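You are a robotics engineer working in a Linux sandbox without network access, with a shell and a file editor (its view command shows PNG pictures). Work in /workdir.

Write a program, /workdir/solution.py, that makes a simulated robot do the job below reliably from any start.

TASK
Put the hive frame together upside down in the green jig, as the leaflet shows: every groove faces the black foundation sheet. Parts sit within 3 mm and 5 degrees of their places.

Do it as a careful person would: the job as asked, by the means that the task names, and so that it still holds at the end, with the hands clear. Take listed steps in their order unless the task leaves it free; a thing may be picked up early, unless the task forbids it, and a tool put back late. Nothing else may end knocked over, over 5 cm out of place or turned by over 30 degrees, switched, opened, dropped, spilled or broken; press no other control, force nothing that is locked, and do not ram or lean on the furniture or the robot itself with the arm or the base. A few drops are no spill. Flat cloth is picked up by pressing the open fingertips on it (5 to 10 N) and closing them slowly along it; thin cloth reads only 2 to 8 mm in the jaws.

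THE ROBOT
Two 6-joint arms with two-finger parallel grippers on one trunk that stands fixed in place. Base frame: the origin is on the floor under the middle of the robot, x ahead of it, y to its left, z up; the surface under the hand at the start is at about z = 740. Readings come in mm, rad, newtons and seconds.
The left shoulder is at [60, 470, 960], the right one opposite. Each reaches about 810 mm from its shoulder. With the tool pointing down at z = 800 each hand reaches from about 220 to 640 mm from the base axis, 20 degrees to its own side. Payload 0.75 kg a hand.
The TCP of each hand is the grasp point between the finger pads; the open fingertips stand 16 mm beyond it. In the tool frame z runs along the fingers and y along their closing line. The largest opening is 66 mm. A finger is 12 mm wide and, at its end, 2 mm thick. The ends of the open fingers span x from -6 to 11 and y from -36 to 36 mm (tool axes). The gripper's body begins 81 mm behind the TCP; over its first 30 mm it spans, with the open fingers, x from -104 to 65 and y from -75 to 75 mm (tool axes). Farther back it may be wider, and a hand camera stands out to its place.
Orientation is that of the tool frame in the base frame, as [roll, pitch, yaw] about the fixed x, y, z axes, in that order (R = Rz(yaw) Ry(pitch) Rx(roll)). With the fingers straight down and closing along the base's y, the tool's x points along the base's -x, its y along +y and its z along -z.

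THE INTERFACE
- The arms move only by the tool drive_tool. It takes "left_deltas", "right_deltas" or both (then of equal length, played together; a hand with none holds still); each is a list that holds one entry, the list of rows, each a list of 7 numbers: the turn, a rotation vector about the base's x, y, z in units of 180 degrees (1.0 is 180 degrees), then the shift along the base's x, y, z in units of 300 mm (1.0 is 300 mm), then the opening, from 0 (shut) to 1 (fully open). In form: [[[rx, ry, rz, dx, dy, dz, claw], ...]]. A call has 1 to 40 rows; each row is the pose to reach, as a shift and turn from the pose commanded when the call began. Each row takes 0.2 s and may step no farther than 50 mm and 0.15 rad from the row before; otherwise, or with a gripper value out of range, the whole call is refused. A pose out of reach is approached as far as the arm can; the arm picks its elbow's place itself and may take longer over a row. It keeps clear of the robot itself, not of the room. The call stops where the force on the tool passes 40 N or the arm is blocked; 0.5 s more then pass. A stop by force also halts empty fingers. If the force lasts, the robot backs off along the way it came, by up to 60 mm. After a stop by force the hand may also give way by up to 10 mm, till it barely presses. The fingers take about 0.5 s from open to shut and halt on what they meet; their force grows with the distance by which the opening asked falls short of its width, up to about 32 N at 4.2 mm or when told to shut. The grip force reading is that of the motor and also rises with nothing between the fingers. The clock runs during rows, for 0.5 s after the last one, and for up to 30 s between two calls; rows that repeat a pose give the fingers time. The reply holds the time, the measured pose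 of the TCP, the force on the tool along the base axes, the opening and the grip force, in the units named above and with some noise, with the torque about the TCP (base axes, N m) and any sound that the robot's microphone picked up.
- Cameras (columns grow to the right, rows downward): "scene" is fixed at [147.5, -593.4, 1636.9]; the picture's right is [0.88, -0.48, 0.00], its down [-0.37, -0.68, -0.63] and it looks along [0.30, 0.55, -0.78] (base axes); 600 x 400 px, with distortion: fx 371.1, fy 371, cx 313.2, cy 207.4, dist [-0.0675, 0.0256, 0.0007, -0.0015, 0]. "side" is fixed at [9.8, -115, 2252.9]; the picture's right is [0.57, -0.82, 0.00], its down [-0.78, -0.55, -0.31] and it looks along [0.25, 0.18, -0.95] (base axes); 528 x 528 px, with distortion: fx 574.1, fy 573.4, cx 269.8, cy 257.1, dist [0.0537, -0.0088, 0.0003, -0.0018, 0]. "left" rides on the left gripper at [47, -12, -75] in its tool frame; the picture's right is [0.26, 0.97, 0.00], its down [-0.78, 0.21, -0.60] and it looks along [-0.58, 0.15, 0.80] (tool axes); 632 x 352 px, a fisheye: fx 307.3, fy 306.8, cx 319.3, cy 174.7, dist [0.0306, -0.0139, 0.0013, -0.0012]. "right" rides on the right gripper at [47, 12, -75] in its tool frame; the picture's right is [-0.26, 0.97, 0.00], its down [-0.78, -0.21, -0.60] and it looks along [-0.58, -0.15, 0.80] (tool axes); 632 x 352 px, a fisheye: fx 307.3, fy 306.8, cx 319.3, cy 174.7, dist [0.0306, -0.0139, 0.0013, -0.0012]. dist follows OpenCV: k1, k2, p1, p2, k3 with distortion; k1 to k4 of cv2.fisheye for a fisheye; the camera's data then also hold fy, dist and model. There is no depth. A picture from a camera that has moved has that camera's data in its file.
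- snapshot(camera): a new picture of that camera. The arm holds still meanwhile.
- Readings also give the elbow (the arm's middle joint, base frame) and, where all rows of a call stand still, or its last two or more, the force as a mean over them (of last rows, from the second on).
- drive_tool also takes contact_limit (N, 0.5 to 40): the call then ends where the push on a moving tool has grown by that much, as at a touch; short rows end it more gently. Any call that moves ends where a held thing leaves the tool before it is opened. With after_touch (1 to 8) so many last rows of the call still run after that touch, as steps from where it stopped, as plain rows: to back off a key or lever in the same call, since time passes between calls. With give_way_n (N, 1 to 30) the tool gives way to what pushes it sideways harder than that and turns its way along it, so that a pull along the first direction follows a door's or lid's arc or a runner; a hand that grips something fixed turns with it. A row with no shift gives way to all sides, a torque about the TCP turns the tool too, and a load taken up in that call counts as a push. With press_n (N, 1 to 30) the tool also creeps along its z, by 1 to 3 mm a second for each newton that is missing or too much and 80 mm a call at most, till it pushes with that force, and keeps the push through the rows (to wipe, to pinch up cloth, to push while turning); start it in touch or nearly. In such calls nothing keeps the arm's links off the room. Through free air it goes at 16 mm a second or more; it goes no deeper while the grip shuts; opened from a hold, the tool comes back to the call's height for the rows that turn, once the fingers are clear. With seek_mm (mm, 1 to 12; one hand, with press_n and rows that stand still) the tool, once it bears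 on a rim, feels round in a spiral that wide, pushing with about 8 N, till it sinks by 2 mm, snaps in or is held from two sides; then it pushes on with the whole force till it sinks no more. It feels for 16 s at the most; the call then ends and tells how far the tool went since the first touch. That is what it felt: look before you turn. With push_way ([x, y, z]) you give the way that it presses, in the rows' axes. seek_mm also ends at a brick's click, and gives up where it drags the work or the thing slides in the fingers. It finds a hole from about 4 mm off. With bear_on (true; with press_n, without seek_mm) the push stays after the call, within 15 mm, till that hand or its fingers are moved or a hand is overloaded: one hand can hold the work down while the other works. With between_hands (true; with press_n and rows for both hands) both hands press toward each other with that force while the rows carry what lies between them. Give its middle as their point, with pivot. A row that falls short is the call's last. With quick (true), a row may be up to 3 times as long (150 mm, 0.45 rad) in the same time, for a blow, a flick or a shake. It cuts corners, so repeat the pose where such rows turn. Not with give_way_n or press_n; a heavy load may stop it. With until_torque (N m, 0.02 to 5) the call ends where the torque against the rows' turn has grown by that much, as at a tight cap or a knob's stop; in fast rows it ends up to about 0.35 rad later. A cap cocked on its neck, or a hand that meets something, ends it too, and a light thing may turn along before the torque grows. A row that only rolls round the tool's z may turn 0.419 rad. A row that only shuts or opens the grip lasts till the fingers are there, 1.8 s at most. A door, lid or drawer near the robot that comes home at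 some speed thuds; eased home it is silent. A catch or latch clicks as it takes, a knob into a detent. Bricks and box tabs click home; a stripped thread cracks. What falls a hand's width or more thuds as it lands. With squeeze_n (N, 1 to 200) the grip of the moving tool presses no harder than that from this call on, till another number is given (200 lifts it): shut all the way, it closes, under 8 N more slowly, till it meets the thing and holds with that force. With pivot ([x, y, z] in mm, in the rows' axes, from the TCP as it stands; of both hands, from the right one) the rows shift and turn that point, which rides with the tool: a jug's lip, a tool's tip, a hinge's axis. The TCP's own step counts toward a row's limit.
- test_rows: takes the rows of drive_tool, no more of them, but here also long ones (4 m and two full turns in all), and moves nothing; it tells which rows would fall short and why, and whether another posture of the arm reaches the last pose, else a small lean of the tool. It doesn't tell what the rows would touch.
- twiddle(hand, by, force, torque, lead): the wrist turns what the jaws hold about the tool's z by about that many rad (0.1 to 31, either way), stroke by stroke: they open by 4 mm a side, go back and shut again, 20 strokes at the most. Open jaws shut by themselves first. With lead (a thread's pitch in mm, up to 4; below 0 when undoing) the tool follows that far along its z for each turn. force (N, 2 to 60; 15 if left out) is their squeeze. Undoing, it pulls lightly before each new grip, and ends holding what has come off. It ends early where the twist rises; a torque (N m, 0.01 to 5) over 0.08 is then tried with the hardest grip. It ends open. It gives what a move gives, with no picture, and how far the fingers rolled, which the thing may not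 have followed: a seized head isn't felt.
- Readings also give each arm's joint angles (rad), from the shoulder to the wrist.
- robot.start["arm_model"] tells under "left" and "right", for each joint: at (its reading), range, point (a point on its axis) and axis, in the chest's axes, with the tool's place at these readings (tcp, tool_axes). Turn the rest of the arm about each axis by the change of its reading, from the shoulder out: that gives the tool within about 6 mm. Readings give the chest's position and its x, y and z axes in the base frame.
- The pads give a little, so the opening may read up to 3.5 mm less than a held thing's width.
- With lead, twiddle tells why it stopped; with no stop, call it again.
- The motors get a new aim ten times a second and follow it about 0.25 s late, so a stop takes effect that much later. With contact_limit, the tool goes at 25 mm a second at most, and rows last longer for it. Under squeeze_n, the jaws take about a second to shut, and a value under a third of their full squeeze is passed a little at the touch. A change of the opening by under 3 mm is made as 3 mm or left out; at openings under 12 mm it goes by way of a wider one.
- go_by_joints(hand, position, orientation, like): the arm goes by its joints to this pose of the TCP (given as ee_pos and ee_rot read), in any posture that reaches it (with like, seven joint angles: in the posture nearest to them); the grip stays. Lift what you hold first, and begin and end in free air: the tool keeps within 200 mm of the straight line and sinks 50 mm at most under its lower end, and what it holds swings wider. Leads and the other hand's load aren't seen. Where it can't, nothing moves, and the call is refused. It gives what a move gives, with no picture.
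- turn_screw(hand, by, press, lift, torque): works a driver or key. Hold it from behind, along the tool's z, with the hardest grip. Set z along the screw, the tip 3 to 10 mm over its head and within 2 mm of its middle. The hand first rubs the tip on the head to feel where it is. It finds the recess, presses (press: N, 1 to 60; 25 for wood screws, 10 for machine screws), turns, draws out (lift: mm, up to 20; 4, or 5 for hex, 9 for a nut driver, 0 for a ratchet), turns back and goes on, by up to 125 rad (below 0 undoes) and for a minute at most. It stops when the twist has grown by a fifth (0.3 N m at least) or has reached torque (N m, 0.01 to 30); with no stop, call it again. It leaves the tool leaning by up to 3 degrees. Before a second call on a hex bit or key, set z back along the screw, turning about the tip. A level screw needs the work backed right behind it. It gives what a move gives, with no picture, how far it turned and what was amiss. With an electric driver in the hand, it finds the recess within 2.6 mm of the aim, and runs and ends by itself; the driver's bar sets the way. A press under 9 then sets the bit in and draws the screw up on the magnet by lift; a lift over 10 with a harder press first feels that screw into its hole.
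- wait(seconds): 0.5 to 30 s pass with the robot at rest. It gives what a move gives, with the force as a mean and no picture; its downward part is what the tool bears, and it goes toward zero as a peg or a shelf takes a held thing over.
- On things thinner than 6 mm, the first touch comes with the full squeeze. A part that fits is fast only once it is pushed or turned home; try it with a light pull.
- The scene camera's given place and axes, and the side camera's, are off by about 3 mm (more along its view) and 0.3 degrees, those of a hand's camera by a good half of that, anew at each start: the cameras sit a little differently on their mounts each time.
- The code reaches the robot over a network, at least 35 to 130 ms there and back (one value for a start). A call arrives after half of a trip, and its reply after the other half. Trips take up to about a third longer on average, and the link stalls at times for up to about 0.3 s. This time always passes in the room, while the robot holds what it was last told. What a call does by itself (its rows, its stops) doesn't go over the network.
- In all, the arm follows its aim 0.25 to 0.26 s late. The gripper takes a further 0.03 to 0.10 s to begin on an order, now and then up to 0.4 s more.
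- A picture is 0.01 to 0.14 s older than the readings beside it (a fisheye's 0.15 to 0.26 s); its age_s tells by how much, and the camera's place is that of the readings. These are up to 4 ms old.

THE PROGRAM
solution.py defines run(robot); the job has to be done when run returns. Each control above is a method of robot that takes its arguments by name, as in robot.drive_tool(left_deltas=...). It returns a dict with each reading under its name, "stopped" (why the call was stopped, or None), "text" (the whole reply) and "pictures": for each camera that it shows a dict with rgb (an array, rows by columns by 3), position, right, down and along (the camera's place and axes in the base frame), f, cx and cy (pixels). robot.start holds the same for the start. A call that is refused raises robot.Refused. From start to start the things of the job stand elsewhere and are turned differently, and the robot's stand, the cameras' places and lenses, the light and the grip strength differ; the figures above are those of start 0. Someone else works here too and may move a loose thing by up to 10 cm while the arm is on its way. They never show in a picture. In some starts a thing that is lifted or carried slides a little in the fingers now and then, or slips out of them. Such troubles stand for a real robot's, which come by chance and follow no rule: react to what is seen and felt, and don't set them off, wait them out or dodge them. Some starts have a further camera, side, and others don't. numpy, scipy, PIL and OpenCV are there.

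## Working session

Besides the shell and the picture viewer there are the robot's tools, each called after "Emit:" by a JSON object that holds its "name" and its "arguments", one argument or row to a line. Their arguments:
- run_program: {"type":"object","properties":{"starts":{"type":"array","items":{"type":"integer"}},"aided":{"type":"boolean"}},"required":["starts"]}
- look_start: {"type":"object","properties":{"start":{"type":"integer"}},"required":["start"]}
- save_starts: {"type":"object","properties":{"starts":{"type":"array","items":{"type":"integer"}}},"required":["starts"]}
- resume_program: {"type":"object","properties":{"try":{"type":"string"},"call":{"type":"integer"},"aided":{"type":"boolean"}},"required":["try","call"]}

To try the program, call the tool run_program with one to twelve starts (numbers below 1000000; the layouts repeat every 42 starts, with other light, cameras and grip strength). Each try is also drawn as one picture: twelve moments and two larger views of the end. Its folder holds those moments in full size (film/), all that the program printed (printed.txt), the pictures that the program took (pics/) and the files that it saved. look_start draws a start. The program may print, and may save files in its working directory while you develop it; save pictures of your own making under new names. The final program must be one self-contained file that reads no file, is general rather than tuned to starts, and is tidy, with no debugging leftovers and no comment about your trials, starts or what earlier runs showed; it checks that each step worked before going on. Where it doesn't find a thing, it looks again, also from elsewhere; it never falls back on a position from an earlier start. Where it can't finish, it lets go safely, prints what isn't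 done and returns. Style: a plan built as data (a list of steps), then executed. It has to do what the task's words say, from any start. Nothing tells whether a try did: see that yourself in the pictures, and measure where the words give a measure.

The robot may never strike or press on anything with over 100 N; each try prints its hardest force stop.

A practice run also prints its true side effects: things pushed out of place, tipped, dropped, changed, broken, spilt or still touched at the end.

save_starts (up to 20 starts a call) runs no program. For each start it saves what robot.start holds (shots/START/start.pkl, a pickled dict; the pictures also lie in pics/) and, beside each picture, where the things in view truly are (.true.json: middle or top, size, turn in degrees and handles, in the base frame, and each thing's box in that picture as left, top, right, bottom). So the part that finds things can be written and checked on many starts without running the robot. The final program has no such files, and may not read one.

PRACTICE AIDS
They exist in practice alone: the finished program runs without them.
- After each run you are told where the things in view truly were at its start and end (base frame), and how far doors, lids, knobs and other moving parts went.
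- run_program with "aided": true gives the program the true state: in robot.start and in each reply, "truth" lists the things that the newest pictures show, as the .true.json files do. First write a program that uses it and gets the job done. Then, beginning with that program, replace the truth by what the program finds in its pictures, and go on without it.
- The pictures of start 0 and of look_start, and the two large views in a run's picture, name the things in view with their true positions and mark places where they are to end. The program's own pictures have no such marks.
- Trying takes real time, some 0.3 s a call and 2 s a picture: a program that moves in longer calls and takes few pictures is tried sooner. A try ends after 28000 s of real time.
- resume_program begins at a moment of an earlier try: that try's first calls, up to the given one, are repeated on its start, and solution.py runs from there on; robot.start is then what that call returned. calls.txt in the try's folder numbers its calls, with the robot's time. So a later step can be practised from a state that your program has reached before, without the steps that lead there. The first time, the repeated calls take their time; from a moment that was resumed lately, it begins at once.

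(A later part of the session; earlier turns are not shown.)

```bash
cd /workdir; ls; wc -l src/*; cat build.sh; cat src/a_geometry.py src/b_shapes.py
```

```text
build.sh
dev
pics
runs
shots
solution.py
src
start0
view
  238 src/a_geometry.py
  252 src/b_shapes.py
  347 src/c_vision.py
  111 src/d_belief.py
  217 src/e_plan.py
  345 src/f_robot.py
  417 src/g_job.py
 1927 total
#!/bin/bash
# build.sh [dev files...]: solution.py from src (+ optional dev hooks)
cd /workdir; cat src/[a-g]_*.py > dev/core.py; cat dev/core.py "$@" > solution.py
"""Put a hive frame together upside down in its jig.

Models of the jig and the parts are fitted to the edges in the hand cameras' pictures. One Kalman filter keeps the
places of all things together with the errors of both arms. Grasps, hand-overs, views and paths are searched for
in that model, and the free hand watches each part go in. Lengths are in mm, angles in rad.
"""
import copy
import itertools
from collections import namedtuple

import cv2
import numpy as np
from scipy.sparse.csgraph import dijkstra
from scipy.spatial import ConvexHull
from scipy.spatial.transform import Rotation

TABLE_Z = 740.0
UP = np.array([0.0, 0.0, 1.0])
X, Y, Z = range(3)


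class Setback(Exception):
    """A move did not work out; the step starts afresh from what the cameras show."""


# ---------------------------------------------------------------------------------------------------------------------
# Poses: 4 x 4 matrices, singly or in stacks. A twist is a rotation vector followed by a shift.

def norm(v):
    return np.linalg.norm(v, axis=-1)


def unit(v):
    return v / (norm(v)[..., None] + 1e-12)


def shrunk(v, by):
    return unit(v) * max(norm(v) - by, 0)


def about(axis, angle):
    i, j = (axis + 1) % 3, (axis + 2) % 3
    R = np.zeros(np.shape(angle) + (3, 3))
    R[..., axis, axis] = 1
    R[..., i, i] = R[..., j, j] = np.cos(angle)
    R[..., j, i] = np.sin(angle)
    R[..., i, j] = -np.sin(angle)
    return R


def pose(p=(0, 0, 0), R=np.eye(3)):
    T = np.zeros(np.broadcast_shapes(np.shape(p)[:-1], np.shape(R)[:-2]) + (4, 4))
    T[..., :3, :3], T[..., :3, 3], T[..., 3, 3] = R, p, 1
    return T


def lift(height):
    return pose(np.multiply.outer(height, UP))


def inv(T):
    R = np.swapaxes(T[..., :3, :3], -1, -2)
    return pose(-(R @ T[..., :3, 3:])[..., 0], R)


def apply(T, points):
    return np.asarray(points, float) @ np.swapaxes(T[..., :3, :3], -1, -2) + T[..., None, :3, 3]


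def twist(x):
    return pose(x[..., 3:], Rotation.from_rotvec(np.array(x[..., :3])).as_matrix())


def untwist(T):
    return np.concatenate([Rotation.from_matrix(T[..., :3, :3]).as_rotvec(), T[..., :3, 3]], -1)


def adjoint(T):
    R = T[:3, :3]
    return np.block([[R, np.zeros((3, 3))], [np.cross(T[:3, 3], R.T).T, R]])


def frame_along(z, x):
    """Axes whose z runs along the given z and whose x leans toward the given x."""
    z = unit(np.asarray(z, float))
    y = unit(np.cross(z, x))
    return np.stack([np.cross(y, z), y, np.broadcast_to(z, y.shape)], -1)


def spread(turn, shift, at=np.eye(4)):
    """Covariance of a body's twist, from deviations along the axes of a frame given in the body."""
    A = adjoint(at)
    return A @ np.diag(np.r_[np.ones(3) * turn, np.ones(3) * shift] ** 2) @ A.T


def point_jacobian(points):
    """How points of a body move with its twist."""
    turn = np.cross(np.eye(3), points[:, None]).transpose(0, 2, 1)
    return np.concatenate([turn, np.broadcast_to(np.eye(3), turn.shape)], -1)


# ---------------------------------------------------------------------------------------------------------------------
# The arms

HANDS = ("left", "right")
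OTHER = {"left": "right", "right": "left"}
SIGN = {"left": -1, "right": 1}
UPPER_ARM, FOREARM, HAND_LENGTH, FULL_OPENING = np.array([59.5, 0, 300]), 300.0, 199.7, 66.0
STRAIGHT_ELBOW = np.arctan2(UPPER_ARM[X], UPPER_ARM[Z])
JOINT_LOW = np.array([-1.0, -1.2, STRAIGHT_ELBOW + 0.24, -2.9, 0.2, -2.9])
JOINT_HIGH = np.array([2.2, 1.17, 2.7, 2.9, 1.95, 2.9])


def shoulder(hand):
    return np.array([60.0, -470.0 * SIGN[hand], 960.0])


def forward(hand, q):
    """The tool's pose at the joint angles q."""
    s = SIGN[hand]
    upper = about(Z, s * q[..., 0]) @ about(Y, q[..., 1])
    fore = upper @ about(Y, q[..., 2])
    R = fore @ about(Z, s * q[..., 3]) @ about(Y, q[..., 4]) @ about(Z, s * q[..., 5])
    return pose(shoulder(hand) + upper @ UPPER_ARM + fore[..., Z] * FOREARM + R[..., Z] * HAND_LENGTH, R)


def inverse(hand, T):
    """The joint angles, elbow up and wrist bent forward, that come nearest to the tool pose T."""
    s, upper = SIGN[hand], norm(UPPER_ARM)
    wrist = T[..., :3, 3] - HAND_LENGTH * T[..., :3, Z] - shoulder(hand)
    bend = np.arccos(np.clip((norm(wrist) ** 2 - upper ** 2 - FOREARM ** 2) / (2 * upper * FOREARM), -1, 1))
    swing = np.arctan2(wrist[..., Y], wrist[..., X])
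    lean = (np.arctan2(norm(wrist[..., :2]), wrist[..., Z]) - STRAIGHT_ELBOW
            - np.arctan2(FOREARM * np.sin(bend), upper + FOREARM * np.cos(bend)))
    M = about(Y, -(lean + bend + STRAIGHT_ELBOW)) @ about(Z, -swing) @ T[..., :3, :3]
    return np.stack([s * swing, lean, bend + STRAIGHT_ELBOW, s * np.arctan2(M[..., 1, 2], M[..., 0, 2]),
                     np.arccos(np.clip(M[..., 2, 2], -1, 1)), s * np.arctan2(M[..., 2, 1], -M[..., 2, 0])], -1)


def strain(q):
    """A cost for postures near the joints' limits, infinite beyond them."""
    room = np.minimum(q - JOINT_LOW, JOINT_HIGH - q)
    cost = (np.clip(1 - room / [0.3, 0.15, 0.55, 0.3, 0.35, 0.3], 0, 1) ** 2 * [1, 1, 1.5, 1, 1, 1]).sum(-1)
    return np.where(room.min(-1) > 0, cost, np.inf)


def jacobian(hand, q):
    return untwist(inv(forward(hand, q)) @ forward(hand, q + 1e-5 * np.eye(6))).T * 1e5


def gravity_lever(hand, q):
    """The lever of the hand's weight on each joint, in forearm lengths."""
    heights = (forward(hand, q[..., None, :] + 1e-4 * np.eye(7, 6)) @ [0, 0, -100, 1])[..., Z]
    return (heights[..., 6:] - heights[..., :6]) * 1e4 / FOREARM


# ---------------------------------------------------------------------------------------------------------------------
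# Balls (x, y, z, radius) stand in for the arms when clearances and lines of sight are worked out.

BODY_BALLS = np.array(
    [(0, y, -89, 19) for y in (-60, -40, 40, 60)] + [(x, y, -90, 20) for x in (-21, 21) for y in (-25, 0, 25)]
    + [(50, y, -82, 18) for y in (-12, 12)] + [(-50, 0, -110, 18), (0, 0, -125, 36), (0, 0, -160, 44)]
    + [(x, y, z, 22) for x, z in ((-92, -106), (-98, -122), (-78, -120)) for y in (-6, 6)], float)


def finger_balls(opening):
    balls = []
    for z in (15, 10, 4, -3, -11, -20, -30, -41, -52, -64):
        taper = min(1.0, (17 - z) / 60)
        r = 1.5 + 10 * taper
        across = np.linspace(-3 - 21 * taper + r, 9 + 19 * taper - r, 3)
        balls += [(x, side * (opening / 2 + r), z, r) for x in across for side in (1, -1)]
    return np.array(balls)


def gripper_balls(opening):
    return np.vstack([finger_balls(opening), BODY_BALLS])


def moved(T, balls):
    centres = apply(T, balls[:, :3])
    return np.concatenate([centres, np.broadcast_to(balls[:, 3:], centres.shape[:-1] + (1,))], -1)


def arm_balls(hand, q, on_tool):
    """The given balls on the tool, and those of the arm's links, at the joint angles q."""
    T = forward(hand, q)
    wrist = T[..., :3, 3] - HAND_LENGTH * T[..., :3, Z]
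    elbow = shoulder(hand) + about(Z, SIGN[hand] * q[..., 0]) @ about(Y, q[..., 1]) @ UPPER_ARM
    centres = np.stack([wrist + (elbow - wrist) * t for t in np.linspace(0, 1, 6)]
                       + [elbow + (shoulder(hand) - elbow) * t for t in (0.2, 0.4)], -2)
    links = np.concatenate([centres, np.full(centres.shape[:-1] + (1,), 52.0)], -1)
    return np.concatenate([moved(T, on_tool), links], -2)


def box_distance(points, boxes):
    beyond = np.maximum(boxes[..., 0, :] - points, points - boxes[..., 1, :])
    return norm(np.maximum(beyond, 0)) + np.minimum(beyond.max(-1), 0)


def gaps(balls, solids):
    """Each ball's distance from a list of (pose, boxes), up to 40 mm."""
    gap = np.full(balls.shape[:-1], 40.0)
    for T, boxes in solids:
        local, r = (balls[..., :3] - T[:3, 3]) @ T[:3, :3], balls[..., 3]
        near = box_distance(local, np.array([boxes[:, 0].min(0), boxes[:, 1].max(0)])) - r < gap
        gap[near] = np.minimum(gap[near], box_distance(local[near][:, None], boxes).min(1) - r[near])
    return gap


def ball_gaps(balls, others):
    """Each ball's distance from the nearest of the others."""
    a, b = balls[..., :3], np.swapaxes(others[..., :3], -1, -2)
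    square = (a * a).sum(-1)[..., None] + (b * b).sum(-2)[..., None, :] - 2 * a @ b
    return (np.sqrt(np.maximum(square, 0)) - others[..., None, :, 3]).min(-1) - balls[..., 3]


def behind_balls(points, balls, margin=2.5):
    """Which points are hidden by the balls from an eye at the origin."""
    centres = balls[..., :3]
    along = unit(points) @ np.swapaxes(centres, -1, -2)
    inside = ((balls[..., 3] + margin) ** 2 - (centres * centres).sum(-1))[..., None, :] + along ** 2
    return ((inside > 0) & (along > 0) & (along - np.sqrt(np.maximum(inside, 0)) < norm(points)[..., None])).any(-1)


def behind_boxes(eyes, points, solids, spare=22.0):
    """Which points are hidden from which eyes by boxes that lie farther than `spare` in front of the point."""
    hidden = np.zeros((len(eyes), len(points)), bool)
    for T, boxes in solids:
        origin = apply(inv(T), eyes)[:, None]
        way = apply(inv(T), points) - origin + 1e-9
        for low, high in boxes:
            a, b = (low - origin) / way, (high - origin) / way
            enter, leave = np.minimum(a, b).max(-1), np.maximum(a, b).min(-1)
            hidden |= (enter < leave) & (leave > 0) & (enter < 1 - spare / norm(way))
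    return hidden


# ---------------------------------------------------------------------------------------------------------------------
# The things, each a union of convex pieces

GREEN, BROWN, PALE, DARK = range(4)


class Shape:
    """A solid with points along its edges, for fitting to pictures, and boxes, for clearances."""

    def __init__(self, pieces, one_box=False, spacing=2.5):
        self.colours = np.array([colour for colour, _ in pieces])
        boxes = np.array([[corners.min(0), corners.max(0)] for _, corners in pieces])
        self.low, self.high = boxes[:, 0].min(0), boxes[:, 1].max(0)
        self.middle = (self.low + self.high) / 2
        self.boxes = np.array([[self.low, self.high]]) if one_box else boxes
        faces, points, tangents = [], [], []
        for _, corners in pieces:
            planes = ConvexHull(corners).equations
            planes = planes[np.unique(np.round(planes, 4) + 0.0, axis=0, return_index=True)[1]]
            faces.append(planes)
            on = np.abs(corners @ planes[:, :3].T + planes[:, 3]) < 1e-4
            for i, j in itertools.combinations(range(len(corners)), 2):
                if (on[i] & on[j]).sum() >= 2:
                    edge = corners[j] - corners[i]
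                    count = max(1, round(norm(edge) / spacing))
                    points += [corners[i] + edge * (k + 0.5) / count for k in range(count)]
                    tangents += [unit(edge)] * count
        most = max(map(len, faces))
        self.planes = np.array([np.vstack([planes] + [planes[:1]] * (most - len(planes))) for planes in faces])
        self.points, self.tangents = self._true_edges(np.array(points), np.array(tangents))

    def _true_edges(self, points, tangents):
        """Leave out the seams where pieces meet in a flat face or inside the solid."""
        angles = (np.arange(36) + 0.37) * np.pi / 18
        circle = 0.12 * np.stack([np.cos(angles), np.sin(angles)])
        ring = points[:, None] + (frame_along(tangents, [0.31, 0.57, 0.76])[..., :2] @ circle).transpose(0, 2, 1)
        filled = np.zeros(ring.shape[:2], bool)
        for planes in self.planes:
            filled |= (ring @ planes[:, :3].T + planes[:, 3]).max(-1) < 0
        keep = np.flatnonzero((filled.sum(1) < 36) & (np.abs(filled.sum(1) - 18) > 1))
        keep = keep[np.sort(np.unique(np.round(points[keep] * 2) + 0.0, axis=0, return_index=True)[1])]
        return points[keep], tangents[keep]

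    def cast(self, origins, rays):
        """The distance along each ray to the solid, and the colour and normal of the face that it meets."""
        depth, colour, normal = np.full(len(rays), np.inf), np.full(len(rays), -1), np.zeros((len(rays), 3))
        origins, rays = np.broadcast_to(origins, rays.shape), rays + 1e-9
        a, b = (self.low - origins) / rays, (self.high - origins) / rays
        near = np.flatnonzero(np.maximum(a, b).min(1) > np.maximum(np.minimum(a, b).max(1), 0))
        planes, shape = self.planes.reshape(-1, 4), (len(near),) + self.planes.shape[:2]
        slope = (rays[near] @ planes[:, :3].T).reshape(shape)
        cross = -(origins[near] @ planes[:, :3].T + planes[:, 3]).reshape(shape) / slope
        entries = np.where(slope < 0, cross, -np.inf)
        enter = entries.max(2)
        enter[(enter > np.where(slope < 0, np.inf, cross).min(2)) | (enter < 0)] = np.inf
        row, piece = np.arange(len(near)), enter.argmin(1)
        depth[near], colour[near] = enter[row, piece], self.colours[piece]
        normal[near] = self.planes[piece, entries[row, piece].argmax(1), :3]
        return depth, colour, normal

    def grid(self, spacing):
        axes = [np.linspace(a, b, int(np.ceil((b - a) / spacing)) + 1) for a, b in zip(self.low, self.high)]
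        return np.array(list(itertools.product(*axes)))


def cast(scene, rays, origins=np.zeros((1, 3))):
    """The first of a list of (shape, pose) that each ray meets: distance, colour, normal and its index."""
    depth, normal = np.full(len(rays), np.inf), np.zeros((len(rays), 3))
    colour, index = np.full(len(rays), -1), np.full(len(rays), -1)
    for k, (shape, T) in enumerate(scene):
        d, c, n = shape.cast(apply(inv(T), origins), rays @ T[:3, :3])
        first = d < depth
        depth[first], colour[first], normal[first], index[first] = d[first], c[first], n[first] @ T[:3, :3].T, k
    return depth, colour, normal, index


def box(xs, ys, zs):
    return np.array(list(itertools.product(xs, ys, zs)), float)


def prism(xz, ys):
    return np.array([(x, y, z) for x, z in xz for y in ys], float)


def mirrored(corners, *axes):
    copies = [corners]
    for axis in axes:
        copies += [c * (1 - 2 * np.eye(3)[axis]) for c in copies]
    return copies


def painted(colour, pieces):
    return [(colour, corners) for corners in pieces]


PLATE_HEIGHT, POST_HEIGHT, SLOT_X = 14.0, 53.5, 97.8
LUG_HEIGHT, NOTCH_Z, END_HEIGHT, SHEET_Z = 9.5, 149.5, 159.0, 10.0


def jig_shape():
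    """Origin in the middle of the plate's top, x along it."""
    pieces = [(GREEN, box((-150, 150), (-50, 50), (-PLATE_HEIGHT, 0)))]
    for back, front, tip in ((80.25, 92.25, 89.4), (115.3, 103.4, 106.2)):
        post = np.vstack([box((back, front), (14.6, 27.8), (0,)), box((back, tip), (16.1, 27.8), (POST_HEIGHT,)),
                          [(front, 14.6, 47), (front, 27.8, 47), (back, 14.6, 47)]])
        pieces += painted(BROWN, mirrored(post, X, Y))
    stop = prism([(121.3, 0), (132.8, 0), (132.8, 13.7), (123.4, 13.7), (121.3, 8)], (-14.5, 14.5))
    return Shape(pieces + painted(BROWN, mirrored(stop, X)))


def top_bar_shape():
    """Lying as in the jig, the groove on top."""
    pieces = [box((-92.5, 92.5), (-13.5, 13.5), (0, SHEET_Z))]
    pieces += mirrored(box((-92.5, 92.5), (2.6, 13.5), (SHEET_Z, 18.7)), Y)
    pieces += mirrored(box((92.5, 103.4), (-10.6, 10.6), (0, LUG_HEIGHT)), X)
    pieces += mirrored(box((103.4, 120.65), (-13.5, 13.5), (0, LUG_HEIGHT)), X)
    return Shape(painted(PALE, pieces), one_box=True)


def bottom_bar_shape():
    """Lying as in the jig, the groove underneath."""
    pieces = [box((-92.2, 92.2), (-12.6, 12.6), (4.7, 9.5))] + mirrored(box((-92.2, 92.2), (2.8, 12.6), (0, 4.7)), Y)
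    pieces += mirrored(box((92.2, 103.1), (-9.4, 9.4), (4.7, 9.5)), X)
    pieces += mirrored(box((92.2, 103.1), (2.8, 9.4), (0, 4.7)), X, Y)
    return Shape(painted(PALE, pieces), one_box=True)


def end_bar_shape():
    """Standing on its fork, x across its width, the groove on the -y face."""
    faces = (-4.8, 4.8)
    outlines = [[(13.2, 0), (17.5, 0), (17.5, LUG_HEIGHT), (11.3, LUG_HEIGHT), (11.3, 3.5)],
                [(2.1, LUG_HEIGHT), (17.5, LUG_HEIGHT), (17.5, 58.3), (14.2, 66), (2.1, 66)],
                [(2.1, 66), (14.2, 66), (14.2, NOTCH_Z), (5.4, NOTCH_Z), (2.1, 143.3)],
                [(9.9, NOTCH_Z), (14.2, NOTCH_Z), (14.2, END_HEIGHT), (11.6, END_HEIGHT), (9.9, 155.5)]]
    pieces = [half for outline in outlines for half in mirrored(prism(outline, faces), X)]
    return Shape(painted(PALE, pieces + [box((-5.4, 5.4), (-1.7, 4.8), (LUG_HEIGHT, NOTCH_Z))]), one_box=True)


def sheet_shape():
    """Standing on a long edge, along x."""
    half = [(91.6, 0), (95.5, 3.9), (95.5, 137.1), (91.6, 141)]
    return Shape([(DARK, prism(half + [(-x, z) for x, z in half], (-1.5, 1.5)))])


def rest_shape():
    rails = mirrored(box((67.5, 76), (-48.6, 48.6), (8.7, 20)), X)
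    return Shape(painted(BROWN, [box((-90, 90), (-55, 55), (0, 8.7))] + rails))


def rack_shape():
    pieces = [box((-100, 100), (-60, 60), (0, 10))]
    for side in (1, -1):
        pieces += mirrored(box((35, 65), (-30 + side * 5.2, -30 + side * 8.6), (10, 40)), X)
        pieces += mirrored(box((51.2, 62.2), (35 + side * 3, 35 + side * 9), (10, 41)), X)
    return Shape(painted(BROWN, pieces))


def leaflet_shape():
    """The leaning panel, from its foot up along z."""
    shape = Shape([(PALE, box((-210, 210), (0, 4), (0, 304)))], spacing=8)
    shape.boxes = shape.boxes + [(-10, -6, 0), (10, 100, 10)]
    return shape


SHAPES = {"jig": jig_shape(), "leaflet": leaflet_shape(), "rest": rest_shape(), "rack": rack_shape(),
          "top bar": top_bar_shape(), "bottom bar": bottom_bar_shape(), "sheet": sheet_shape()}
END_BARS = ("end bar A", "end bar B")
SHAPES.update(dict.fromkeys(END_BARS, end_bar_shape()))

# Things that are looked for together, each with its pose over the table in the group's frame.
GROUPS = {
    "jig": {"jig": lift(PLATE_HEIGHT)},
    "leaflet": {"leaflet": pose(R=about(X, -0.51))},
    "rest": {"rest": pose(), "top bar": pose((0, -30, 20)), "bottom bar": pose((0, 30, 20))},
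    "rack": {"rack": pose(), "end bar A": pose((-50, -30, 10)), "end bar B": pose((50, -30, 10)),
             "sheet": pose((0, 35, 10))},
}

# The table, the robot's stand and the neighbouring work place; then the room that unseen things may take up.
FURNITURE = (np.eye(4), np.array([[(-2000, -2000, 0), (2000, 2000, TABLE_Z)], [(-900, -900, 0), (195, 900, 840)],
                                  [(0, -2000, 0), (2000, -585, 860)]], float))
UNSEEN = (np.eye(4), np.array([[(290, -700, 0), (2000, 600, 915)], [(640, -700, 0), (2000, 600, 1010)]], float))


def half_turn(shape, axis):
    return pose(shape.middle) @ pose(R=about(axis, np.pi)) @ pose(-shape.middle)


def lying_poses(shape):
    """The ways in which a part may lie on the table, but for a half turn about its length."""
    length, width, thickness = np.argsort(shape.low - shape.high)
    size, axes = shape.high - shape.low, np.eye(3)
    return [lift(size[up] / 2) @ pose(R=frame_along(axes[up], axes[length]).T) @ pose(-shape.middle)
            for up in (thickness, width) if size[up] < 1.6 * size[thickness]]


FINGER_ROOM = 15.0
Grasps = namedtuple("Grasps", "tool width cost")
Kind = namedtuple("Kind", "grasps symmetries tips gate drops groove")
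Groove = namedtuple("Groove", "along facing half_length")


def pick_out(rows, which):
    return type(rows)(*(column[which] for column in rows))


def grasp_set(shape, pinches, weight):
    """Tool poses on a part from (closing axis, width, contact points). Shallow and lopsided grips cost more."""
    sets = []
    for axis, width, contacts in pinches:
        sides = frame_along(np.eye(3)[axis], np.eye(3)[(axis + 1) % 3]) @ about(Z, np.arange(36) * np.pi / 18)
        turns = np.concatenate([sides @ about(X, np.pi / 2), sides @ about(X, -np.pi / 2)])
        opened = gripper_balls(width + FINGER_ROOM)
        for contact, (short, cost) in itertools.product(contacts, ((2, 0), (8, 0.15), (13, 0.8))):
            T = pose(contact, turns) @ lift(-short)
            gap = gaps(moved(T, opened), [(np.eye(4), shape.boxes)])
            T = T[(gap.min(1) > 2) & (gap[:, -len(BODY_BALLS):].min(1) > 10)]
            cost += weight * (norm(contact - shape.middle) / 60) ** 2
            sets.append((T, np.full(len(T), width), np.full(len(T), cost)))
    return Grasps(*map(np.concatenate, zip(*sets)))


def part_kind(name, pinches, weight, symmetry_axes, **rest):
    symmetries = [np.eye(4)] + [half_turn(SHAPES[name], axis) for axis in symmetry_axes]
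    return Kind(grasp_set(SHAPES[name], pinches, weight), symmetries, **rest)


# tips: the points that go in first. gate: the height over the seat at which the part is lined up. drops: heights at
# which it may be let go to slide home, where the fingers can't follow it.
KINDS = {
    "top bar": part_kind(
        "top bar", [(Y, 27.0, [(x, 0, 12) for x in range(-75, 76, 15)]),
                    (Z, 18.7, [(x, 0, 9.4) for x in range(-60, 61, 30)])], 0.8, [Z],
        tips=np.array([(-105, 0, 0), (105, 0, 0.0)]), gate=POST_HEIGHT + 4, drops=(0, 6, 12, 18, 26),
        groove=Groove(X, UP, 80)),
    "bottom bar": part_kind(
        "bottom bar", [(Y, 25.2, [(x, 0, 5) for x in range(-75, 76, 15)]),
                       (Z, 9.5, [(x, 0, 4.8) for x in range(-60, 61, 30)])], 0.5, [Z],
        tips=np.array([(-98, 0, 0), (98, 0, 0.0)]), gate=13.5, drops=(0,), groove=Groove(X, -UP, 80)),
    "sheet": part_kind(
        "sheet", [(Y, 3.0, [(x, 0, z) for x in (-82, -66, -45, -22, 0, 22, 45, 66, 82) for z in (13, 128)]
                   + [(x, 0, z) for x in (-82, 82) for z in (30, 50, 70.5, 91, 111)])], 0.4, [X, Y, Z],
        tips=np.array([(-94, 0, 0), (94, 0, 0.0)]), gate=END_HEIGHT - SHEET_Z + 2, drops=(0, 12, 24, 36, 50),
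        groove=None),
}
KINDS.update(dict.fromkeys(END_BARS, part_kind(
    END_BARS[0], [(Y, 9.6, [(0, 0, z) for z in range(26, 140, 16)]),
                  (X, 28.4, [(0, 0, z) for z in range(80, 141, 20)])], 0.15, [],
    tips=np.array([(-12, 0, 0), (12, 0, 0.0)]), gate=POST_HEIGHT + 4, drops=(0,),
    groove=Groove(Z, np.array([0, -1.0, 0]), 55))))
```

```bash
cd /workdir; cat src/c_vision.py
```

```text
# ---------------------------------------------------------------------------------------------------------------------
# Pictures

def sigmoid(x):
    return 1 / (1 + np.exp(-np.clip(x, -30, 30)))


def sample(image, uv):
    """The image's values at the pixel positions uv."""
    flat = uv.reshape(len(uv), -1, 2).astype(np.float32)
    values = cv2.remap(image, flat[..., 0], flat[..., 1], cv2.INTER_LINEAR, borderMode=cv2.BORDER_REPLICATE)
    return values.reshape(uv.shape[:-1] + image.shape[2:])


class Lens:
    def __init__(self, data):
        self.size = np.array(data["rgb"].shape[1::-1])
        self.focal, self.centre = np.array([data["f"], data["fy"]]), np.array([data["cx"], data["cy"]])
        self.k, self.fisheye = np.array(data["dist"], float), data["model"] == "fisheye"

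    def project(self, points):
        k = self.k
        if self.fisheye:
            r = norm(points[..., :2]) + 1e-9
            angle = np.minimum(np.arctan2(r, points[..., Z]), 1.5)
            flat = points[..., :2] * (angle * np.polyval(np.r_[k[3::-1], 1], angle ** 2) / r)[..., None]
        else:
            x, y = (np.clip(points[..., i] / np.maximum(points[..., Z], 1e-3), -1.5, 1.5) for i in (X, Y))
            r2 = x * x + y * y
            gain = 1 + r2 * (k[0] + r2 * (k[1] + r2 * k[4]))
            flat = np.stack([x * gain + 2 * k[2] * x * y + k[3] * (r2 + 2 * x * x),
                             y * gain + k[2] * (r2 + 2 * y * y) + 2 * k[3] * x * y], -1)
        return flat * self.focal + self.centre

    def rays(self, uv):
        flat = (uv - self.centre) / self.focal
        if self.fisheye:
            angle = r = norm(flat) + 1e-9
            for _ in range(5):
                angle = r / np.polyval(np.r_[self.k[3::-1], 1], angle ** 2)
            return np.concatenate([flat * (np.sin(angle) / r)[..., None], np.cos(angle)[..., None]], -1)
        rays = np.concatenate([flat, np.ones(flat.shape[:-1] + (1,))], -1)
        for _ in range(8):
            rays[..., :2] += (uv - self.project(rays)) / self.focal
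        return unit(rays)

    def shows(self, uv, border=4):
        return ((uv > border) & (uv < self.size - 1 - border)).all(-1)

    def pixels(self, step):
        return np.stack(np.meshgrid(*(np.arange(step // 2, n, step) for n in self.size)), -1)


def camera_pose(data):
    U, _, V = np.linalg.svd(np.array([data["right"], data["down"], data["along"]]).T)
    return pose(data["position"], U @ V)


class View:
    """A lens and the balls, in the camera's frame, that stand in its way."""

    def __init__(self, lens, balls):
        self.lens, self.balls = lens, balls

    def sees(self, points, scene=()):
        """Which points, given in the camera's frame, are in plain view."""
        seen = self.lens.shows(self.lens.project(points)) & (points[:, Z] > 5)
        seen[seen] = ~behind_balls(points[seen], self.balls)
        seen[seen] = cast(scene, unit(points[seen]))[0] > norm(points[seen]) - 0.4
        return seen


class Picture(View):
    """An image with a map for each colour, judged against the grey of the table."""

    # In the shade, pale wood may look brown and brown wood dark; the dark sheet may shine brownish.
    LOOKS_LIKE = np.float32([[1, 0, 0, 0], [0, 1, 0.45, 0.2], [0, 0, 1, 0], [0, 0.3, 0, 1]])

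    def __init__(self, data, camera, balls, grey=None):
        super().__init__(Lens(data), balls)
        self.smooth = cv2.GaussianBlur(data["rgb"].astype(np.float32), (0, 0), 0.65)
        red, green, blue = np.moveaxis(np.log(self.smooth + 6), -1, 0)
        tones = np.stack([red - green, green - blue, green], -1)
        self.grey = self._table_grey(tones, camera, grey)
        redder, yellower, lighter = np.moveaxis(tones - self.grey, -1, 0)
        green = sigmoid((-redder - 0.17) / 0.04) * sigmoid((yellower - 0.1) / 0.05)
        brown = sigmoid((redder - 0.21) / 0.04) * sigmoid((yellower - 0.27) / 0.05) * sigmoid((lighter + 1.5) / 0.15)
        rest = (1 - green) * (1 - brown)
        pale = rest * np.maximum(sigmoid((yellower - 0.13) / 0.03) * sigmoid((lighter + 0.66) / 0.08),
                                 sigmoid((lighter - 0.42) / 0.05))
        self.colours = np.stack([green, brown, pale, rest * sigmoid((-lighter - 0.62) / 0.1)], -1).astype(np.float32)
        self.maps = self.colours @ self.LOOKS_LIKE

    def _table_grey(self, tones, camera, before):
        """The commonest dull tone among the pixels that look at the table."""
        uv = self.lens.pixels(5).reshape(-1, 2)
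        rays = self.lens.rays(uv)
        down = rays @ camera[:3, :3].T
        depth = (TABLE_Z - camera[Z, 3]) / np.minimum(down[:, Z], -1e-3)
        x, y, _ = (camera[:3, 3] + down * depth[:, None]).T
        uv = uv[(x > 220) & (x < 700) & (np.abs(y) < 520) & ~behind_balls(rays * depth[:, None], self.balls, 6)]
        colours = self.smooth[uv[:, 1], uv[:, 0]]
        tones = tones[uv[:, 1], uv[:, 0]][(colours.min(1) > 45) & (colours.max(1) < 235)]
        grey = np.array([0.04, 0.04, 4.8]) if before is None else before
        for radius in (0.2, 0.15, 0.1, 0.08, 0.06) if before is None else (0.06, 0.05):
            like = (norm(tones[:, :2] - grey[:2]) < radius) & ((before is None) | (np.abs(tones[:, 2] - grey[2]) < 0.4))
            if like.sum() > 150:
                grey = np.median(tones[like], 0)
        return grey


# ---------------------------------------------------------------------------------------------------------------------
# Fitting a shape to a picture. Poses are those of the thing in the camera's frame.

Outline = namedtuple("Outline", "points outward colour crease narrow length")
Fit = namedtuple("Fit", "pose information pull noise seen matched filled")
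PALE_BLOOM = 0.3


def outline(view, shape, T, others):
    """The shape's edges in view, with their outward directions in the picture and what lies on their inner side."""
    lens, scene = view.lens, [(shape, T)] + others
    seen = view.sees(apply(T, shape.points), scene)
    points = shape.points[seen]
    uv = lens.project(apply(T, points))
    along = lens.project(apply(T, points + shape.tangents[seen])) - uv
    outward = unit(along)[:, ::-1] * [1, -1]
    (_, colour_a, normal_a, thing_a), (_, colour_b, normal_b, thing_b) = (
        cast(scene, lens.rays(uv + side * outward)) for side in (-0.9, 0.9))
    swapped = thing_a != 0
    outward[swapped] *= -1
    deeper = cast(scene[:1], lens.rays(uv - 3.2 * outward))[2]
    narrow = (deeper * np.where(swapped[:, None], normal_b, normal_a)).sum(1) < 0.9
    crease = colour_a == colour_b
    keep = ((thing_a == 0) | (thing_b == 0)) & (norm(along) > 0.15) & ~(crease & ((normal_a * normal_b).sum(1) > 0.9))
    columns = (points, outward, np.where(swapped, colour_b, colour_a), crease, narrow, np.minimum(norm(along), 1))
    return pick_out(Outline(*columns), keep)


def too_few(edges):
    return edges.length[~edges.crease].sum() < 12


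def edge_jacobian(lens, T, edges):
    """How far the edges move outward in the picture with the thing's twist."""
    seen = apply(T, edges.points)
    by_point = np.stack([lens.project(seen + 0.01 * axis) - lens.project(seen) for axis in T[:3, :3].T], -1) * 100
    return np.einsum("ni,nij->nj", edges.outward, by_point @ point_jacobian(edges.points))


def edge_profiles(picture, edges, T, reach):
    """Across each edge point: offsets, how much each looks like that edge, the slope, and whether its colour lies inside."""
    steps = np.arange(-reach - 3, reach + 3.01, 0.5)
    line = picture.lens.project(apply(T, edges.points))[:, None] + steps[:, None] * edges.outward[:, None]
    beside = edges.outward[:, None, ::-1] * [1, -1]
    strips = [sample(picture.smooth, line + k * beside) for k in (-1, 0, 1)]
    profile = sum(strips) / 3
    slope = np.pad(norm(profile[:, 2:] - profile[:, :-2]), ((0, 0), (1, 1)))
    own = sample(picture.maps, line)[np.arange(len(line)), :, edges.colour]
    inner, outer = (own[:, :-12] + own[:, 2:-10]) / 2, (own[:, 10:-2] + own[:, 12:]) / 2
    possible = np.minimum(inner / 0.4, 1)
    likely = np.maximum(~edges.crease[:, None] * (inner - outer), 0.5 * possible)
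    before, here, after = slope[:, 4:-8], slope[:, 6:-6], slope[:, 8:-4]
    peak = (here >= slope[:, 5:-7]) & (here > slope[:, 7:-5]) & (here > 4)
    parallel = here ** 2 / (here ** 2 + norm(strips[2] - strips[0])[:, 6:-6] ** 2 + 1e-6)
    offsets = steps[6:-6] + np.clip(0.5 * (before - after) / np.minimum(before - 2 * here + after, -1e-3), -0.5, 0.5)
    offsets -= PALE_BLOOM * (~edges.crease & (edges.colour == PALE))[:, None]
    return offsets, peak * likely * parallel * here / (here + 10), possible[:, 2 * reach]


def find_edges(picture, edges, T, reach):
    """For each edge point: the offset to the picture's edge, the trust in it, and whether its colour lies inside."""
    offsets, scores, inside = edge_profiles(picture, edges, T, reach)
    scores = scores * np.exp(-0.5 * (offsets / reach) ** 2)
    best = np.arange(len(scores)), scores.argmax(1)
    return offsets[best], np.where(scores[best] > 0.13, scores[best], 0), inside


def climb(score, mean, scatter, to_pixels, finest, rng):
    """The point, in standard deviations, that best weighs a score against its own size, by ever narrower sampling."""
    for _ in range(7):
        width = np.sqrt(((to_pixels @ scatter) ** 2).sum(1).mean())
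        if width < finest:
            break
        tries = mean + np.vstack([np.zeros(6), rng.normal(size=(500, 6)) @ scatter.T])
        best = tries[np.argsort((tries ** 2).sum(1) / 2 - score(tries, width))[:24]]
        mean = best[:8].mean(0)
        scatter = np.linalg.cholesky(1.3 * np.cov(best.T) + 0.04 * scatter @ scatter.T)
    return mean


def fit_by_colour(picture, edges, guess, root, rng):
    """Where the outline best has the thing's colour inside and not outside."""
    rim = pick_out(edges, rng.permutation(np.flatnonzero(~edges.crease))[:160])

    def score(tries, width):
        blur = float(np.clip(0.35 * width, 1, 8))
        maps = cv2.GaussianBlur(picture.maps, (0, 0), blur)
        uv = picture.lens.project(apply(guess @ twist(tries @ root.T), rim.points))
        contrast = sample(maps, uv - (1.5 + blur) * rim.outward) - sample(maps, uv + (1.5 + blur) * rim.outward)
        return 60 * (contrast[:, np.arange(len(rim.colour)), rim.colour] * picture.lens.shows(uv)).mean(1)

    return climb(score, np.zeros(6), 1.4 * np.eye(6), edge_jacobian(picture.lens, guess, rim) @ root, 2.0, rng)


def fit_by_edges(picture, edges, guess, root, start, rng):
    """Where, within a few pixels of the start, most of the thing's edges lie on edges of the picture."""
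    edges = pick_out(edges, rng.permutation(len(edges.points))[:320])
    T = guess @ twist(root @ start)
    offsets, scores, _ = edge_profiles(picture, edges, T, 8)
    scores *= (edges.length * np.where(edges.narrow & ~edges.crease, 0.5, 1))[:, None]
    to_pixels = edge_jacobian(picture.lens, T, edges) @ root
    shifts = np.arange(-10, 10.01, 0.5)

    def score(tries, width):
        table = (scores[..., None] * np.exp(-0.5 * ((offsets[..., None] - shifts) / max(0.6, 0.4 * width)) ** 2)).max(1)
        index = np.clip(np.round(2 * (tries - start) @ to_pixels.T + 20), 0, 40).astype(int)
        return 100 * table[np.arange(len(table)), index].sum(1) / edges.length.sum()

    scatter = np.linalg.inv(np.eye(6) / 1.5 ** 2 + to_pixels.T @ to_pixels / len(to_pixels) / 1.6 ** 2)
    return climb(score, start, np.linalg.cholesky(scatter), to_pixels, 0.45, rng)


def edge_information(lens, T, edges, weight, offset):
    """What offsets of the edges tell about the twist, given that the whole outline may look a bit wide or narrow."""
    J = np.column_stack([edge_jacobian(lens, T, edges), ~edges.crease, offset])
    sums = J.T @ (J * (weight * edges.length * np.where(edges.narrow, 0.4, 1))[:, None])
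    sums -= np.outer(sums[6], sums[6]) / (sums[6, 6] + 1 / 0.3 ** 2)
    return sums[:6, :6], sums[:6, 7]


def fit_noise(T, edges):
    """The part of a fit's error that more edge points don't average out."""
    centre = edges.points.mean(0)
    sight = centre - inv(T)[:3, 3]
    return spread(0.003, 0.1 + norm(sight) * np.array([0.0006, 0.0006, 0.004]),
                  pose(centre, frame_along(sight, [0.31, 0.57, 0.76])))


def fit_shape(picture, shape, guess, covariance, others, rng):
    """Fit the shape near the guessed pose. None if too little of it is in view."""
    covariance = covariance + spread(1e-4, 0.02)
    root, prior = np.linalg.cholesky(covariance), np.linalg.inv(covariance)
    edges = outline(picture, shape, guess, others)
    if too_few(edges):
        return None
    start = fit_by_colour(picture, edges, guess, root, rng)
    if start.any():
        edges = outline(picture, shape, guess @ twist(root @ start), others)
        if too_few(edges):
            return None
    T = guess @ twist(root @ fit_by_edges(picture, edges, guess, root, start, rng))
    for reach in (3, 3, 2, 2, 2):
        offset, trust, inside = find_edges(picture, edges, T, reach)
        weight = trust / (1 + (4 * offset / reach) ** 2) ** 2 * (2 / reach) ** 2
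        information, pull = edge_information(picture.lens, T, edges, weight, offset)
        step = np.linalg.solve(information + prior, pull - prior @ untwist(inv(guess) @ T))
        T, pull = T @ twist(step), pull - information @ step
    offset, trust, inside = find_edges(picture, edges, T, 3)
    matched = (trust > 0) & (offset < 1.2) & (offset > np.where(edges.narrow, -3.5, -1.2))
    rim = edges.length * ~edges.crease
    return Fit(T, information, pull, fit_noise(T, edges), rim.sum(), matched @ rim / rim.sum(), inside @ rim / rim.sum())


def surprise(fit, guess, covariance):
    """The squared distance, in standard deviations, between a fit and the guess."""
    H = fit.information
    pull = fit.pull - H @ untwist(inv(fit.pose) @ guess)
    return pull @ np.linalg.pinv(H + H @ (covariance + fit.noise) @ H, 1e-12, hermitian=True) @ pull


def groove_evidence(picture, shape, groove, T, others):
    """Above zero if the picture shows the groove on the face where the pose T has it, below if on the other."""
    along = np.eye(3)[groove.along]
    across = np.cross(along, groove.facing)
    for side in (1, -1):
        face = side * groove.facing
        line = shape.middle + face * (shape.high - shape.middle + 0.1) + np.outer(
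            np.linspace(-groove.half_length, groove.half_length, 30), along)
        line, normal, sideways = apply(T, line), T[:3, :3] @ face, T[:3, :3] @ across
        strips = line[:, None] + np.outer([-7, -1.5, 0, 1.5, 7], sideways)
        uv = picture.lens.project(strips)
        seen = picture.sees(strips.reshape(-1, 3), others).reshape(-1, 5).all(1)
        seen &= (unit(line) @ normal < -0.3) & (norm(uv[:, 0] - uv[:, 4]) > 10)
        if seen.sum() >= 6:
            light = np.log(sample(picture.smooth, uv[seen]).mean(-1) + 6)
            contrast = np.median(light[:, [0, 4]].min(1) - light[:, 1:4].min(1))
            return side * float(np.clip(contrast / 0.09 - 1, -1, 1))
    return 0.0


def search_table(views, members, known, yaws, count=1, cell=5.0):
    """The places on the table where a group of (shape, pose) best matches the colours in the (picture, camera) views.

    What the known things explain does not count. Gives (score up to 1, pose of the group) for the best places.
    """
    corners = np.vstack([apply(T, shape.grid(1e3)) for shape, T in members])
    low, high = corners.min(0) - 15, corners.max(0) + 15
    step = max(5.0, np.sqrt((high - low)[:2].prod() / 900))
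    above = box(np.arange(low[X], high[X], step), np.arange(low[Y], high[Y], step), (500,))
    depth, colour, _, _ = cast(members, np.tile(-UP, (len(above), 1)), above)
    colours = sorted(set(colour) - {-1})
    marks = [(above[colour == c] - np.outer(depth[colour == c], UP), c, 1.0) for c in colours]
    tall = [(shape, T) for shape, T in members if np.ptp(apply(T, shape.grid(1e3))[:, Z]) > 100]
    marks += [(apply(T, 0.8 * shape.grid(16) + 0.2 * shape.middle), shape.colours[0], 1 / len(tall)) for shape, T in tall]
    level = min(20.0, corners[:, Z].max()) * 0.7
    marks += [(above[colour != c] * [1, 1, 0] + level * UP, c, -1.0) for c in colours]
    xs, ys = np.arange(200, 950, cell), np.arange(-640, 640, cell)
    layers, evidence = {}, []
    for picture, camera in views:
        uv = picture.lens.pixels(4)
        rays = picture.lens.rays(uv.reshape(-1, 2))
        free = ~behind_balls(rays * 2000, picture.balls)
        explained = cast([(shape, inv(camera) @ T) for shape, T in known], rays)[1]
        masks = np.column_stack([free] + [explained != c for c in range(4)]).reshape(uv.shape[:2] + (5,))
        masks = cv2.resize(cv2.erode(masks.astype(np.float32), np.ones((2, 2))), tuple(picture.lens.size))
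        evidence.append((picture.lens, inv(camera), masks[..., 0].copy(), picture.colours * masks[..., 1:]))

    def layer(z):
        if z not in layers:
            points, total, seen_by = box(xs, ys, (TABLE_Z + z,)), 0, 0.3
            for lens, to_camera, free, maps in evidence:
                local = apply(to_camera, points).reshape(len(xs), len(ys), 3)
                uv = lens.project(local)
                seen = (lens.shows(uv) * (local[..., Z] > 5) * sample(free, uv))[..., None]
                total, seen_by = total + seen * sample(maps, uv), seen_by + seen
            layers[z] = (total / seen_by).astype(np.float32)
        return layers[z]

    size = int(norm(np.maximum(-low, high)[:2]) / cell) + 2
    scores = np.zeros((len(yaws), len(xs), len(ys)), np.float32)
    for points, c, weight in marks:
        points = points[np.linspace(0, len(points) - 1, min(len(points), 110)).astype(int)]
        heights = np.where(points[:, Z] < 30, np.round(points[:, Z] / 10) * 10, np.round(points[:, Z] / 20) * 20)
        padded = {z: np.pad(layer(z)[..., c], size) * np.float32(weight / len(points)) for z in set(heights)}
        for score, yaw in zip(scores, yaws):
            for (i, j), z in zip(np.round((points @ about(Z, yaw).T)[:, :2] / cell).astype(int) + size, heights):
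                score += padded[z][i:i + len(xs), j:j + len(ys)]
    found = []
    for _ in range(count):
        k, i, j = np.unravel_index(scores.argmax(), scores.shape)
        found.append((scores[k, i, j] / sum(max(weight, 0) for _, _, weight in marks),
                      pose((xs[i], ys[j], TABLE_Z), about(Z, yaws[k]))))
        scores[:, max(i - 8, 0):i + 9, max(j - 8, 0):j + 9] = -1
    return found
```

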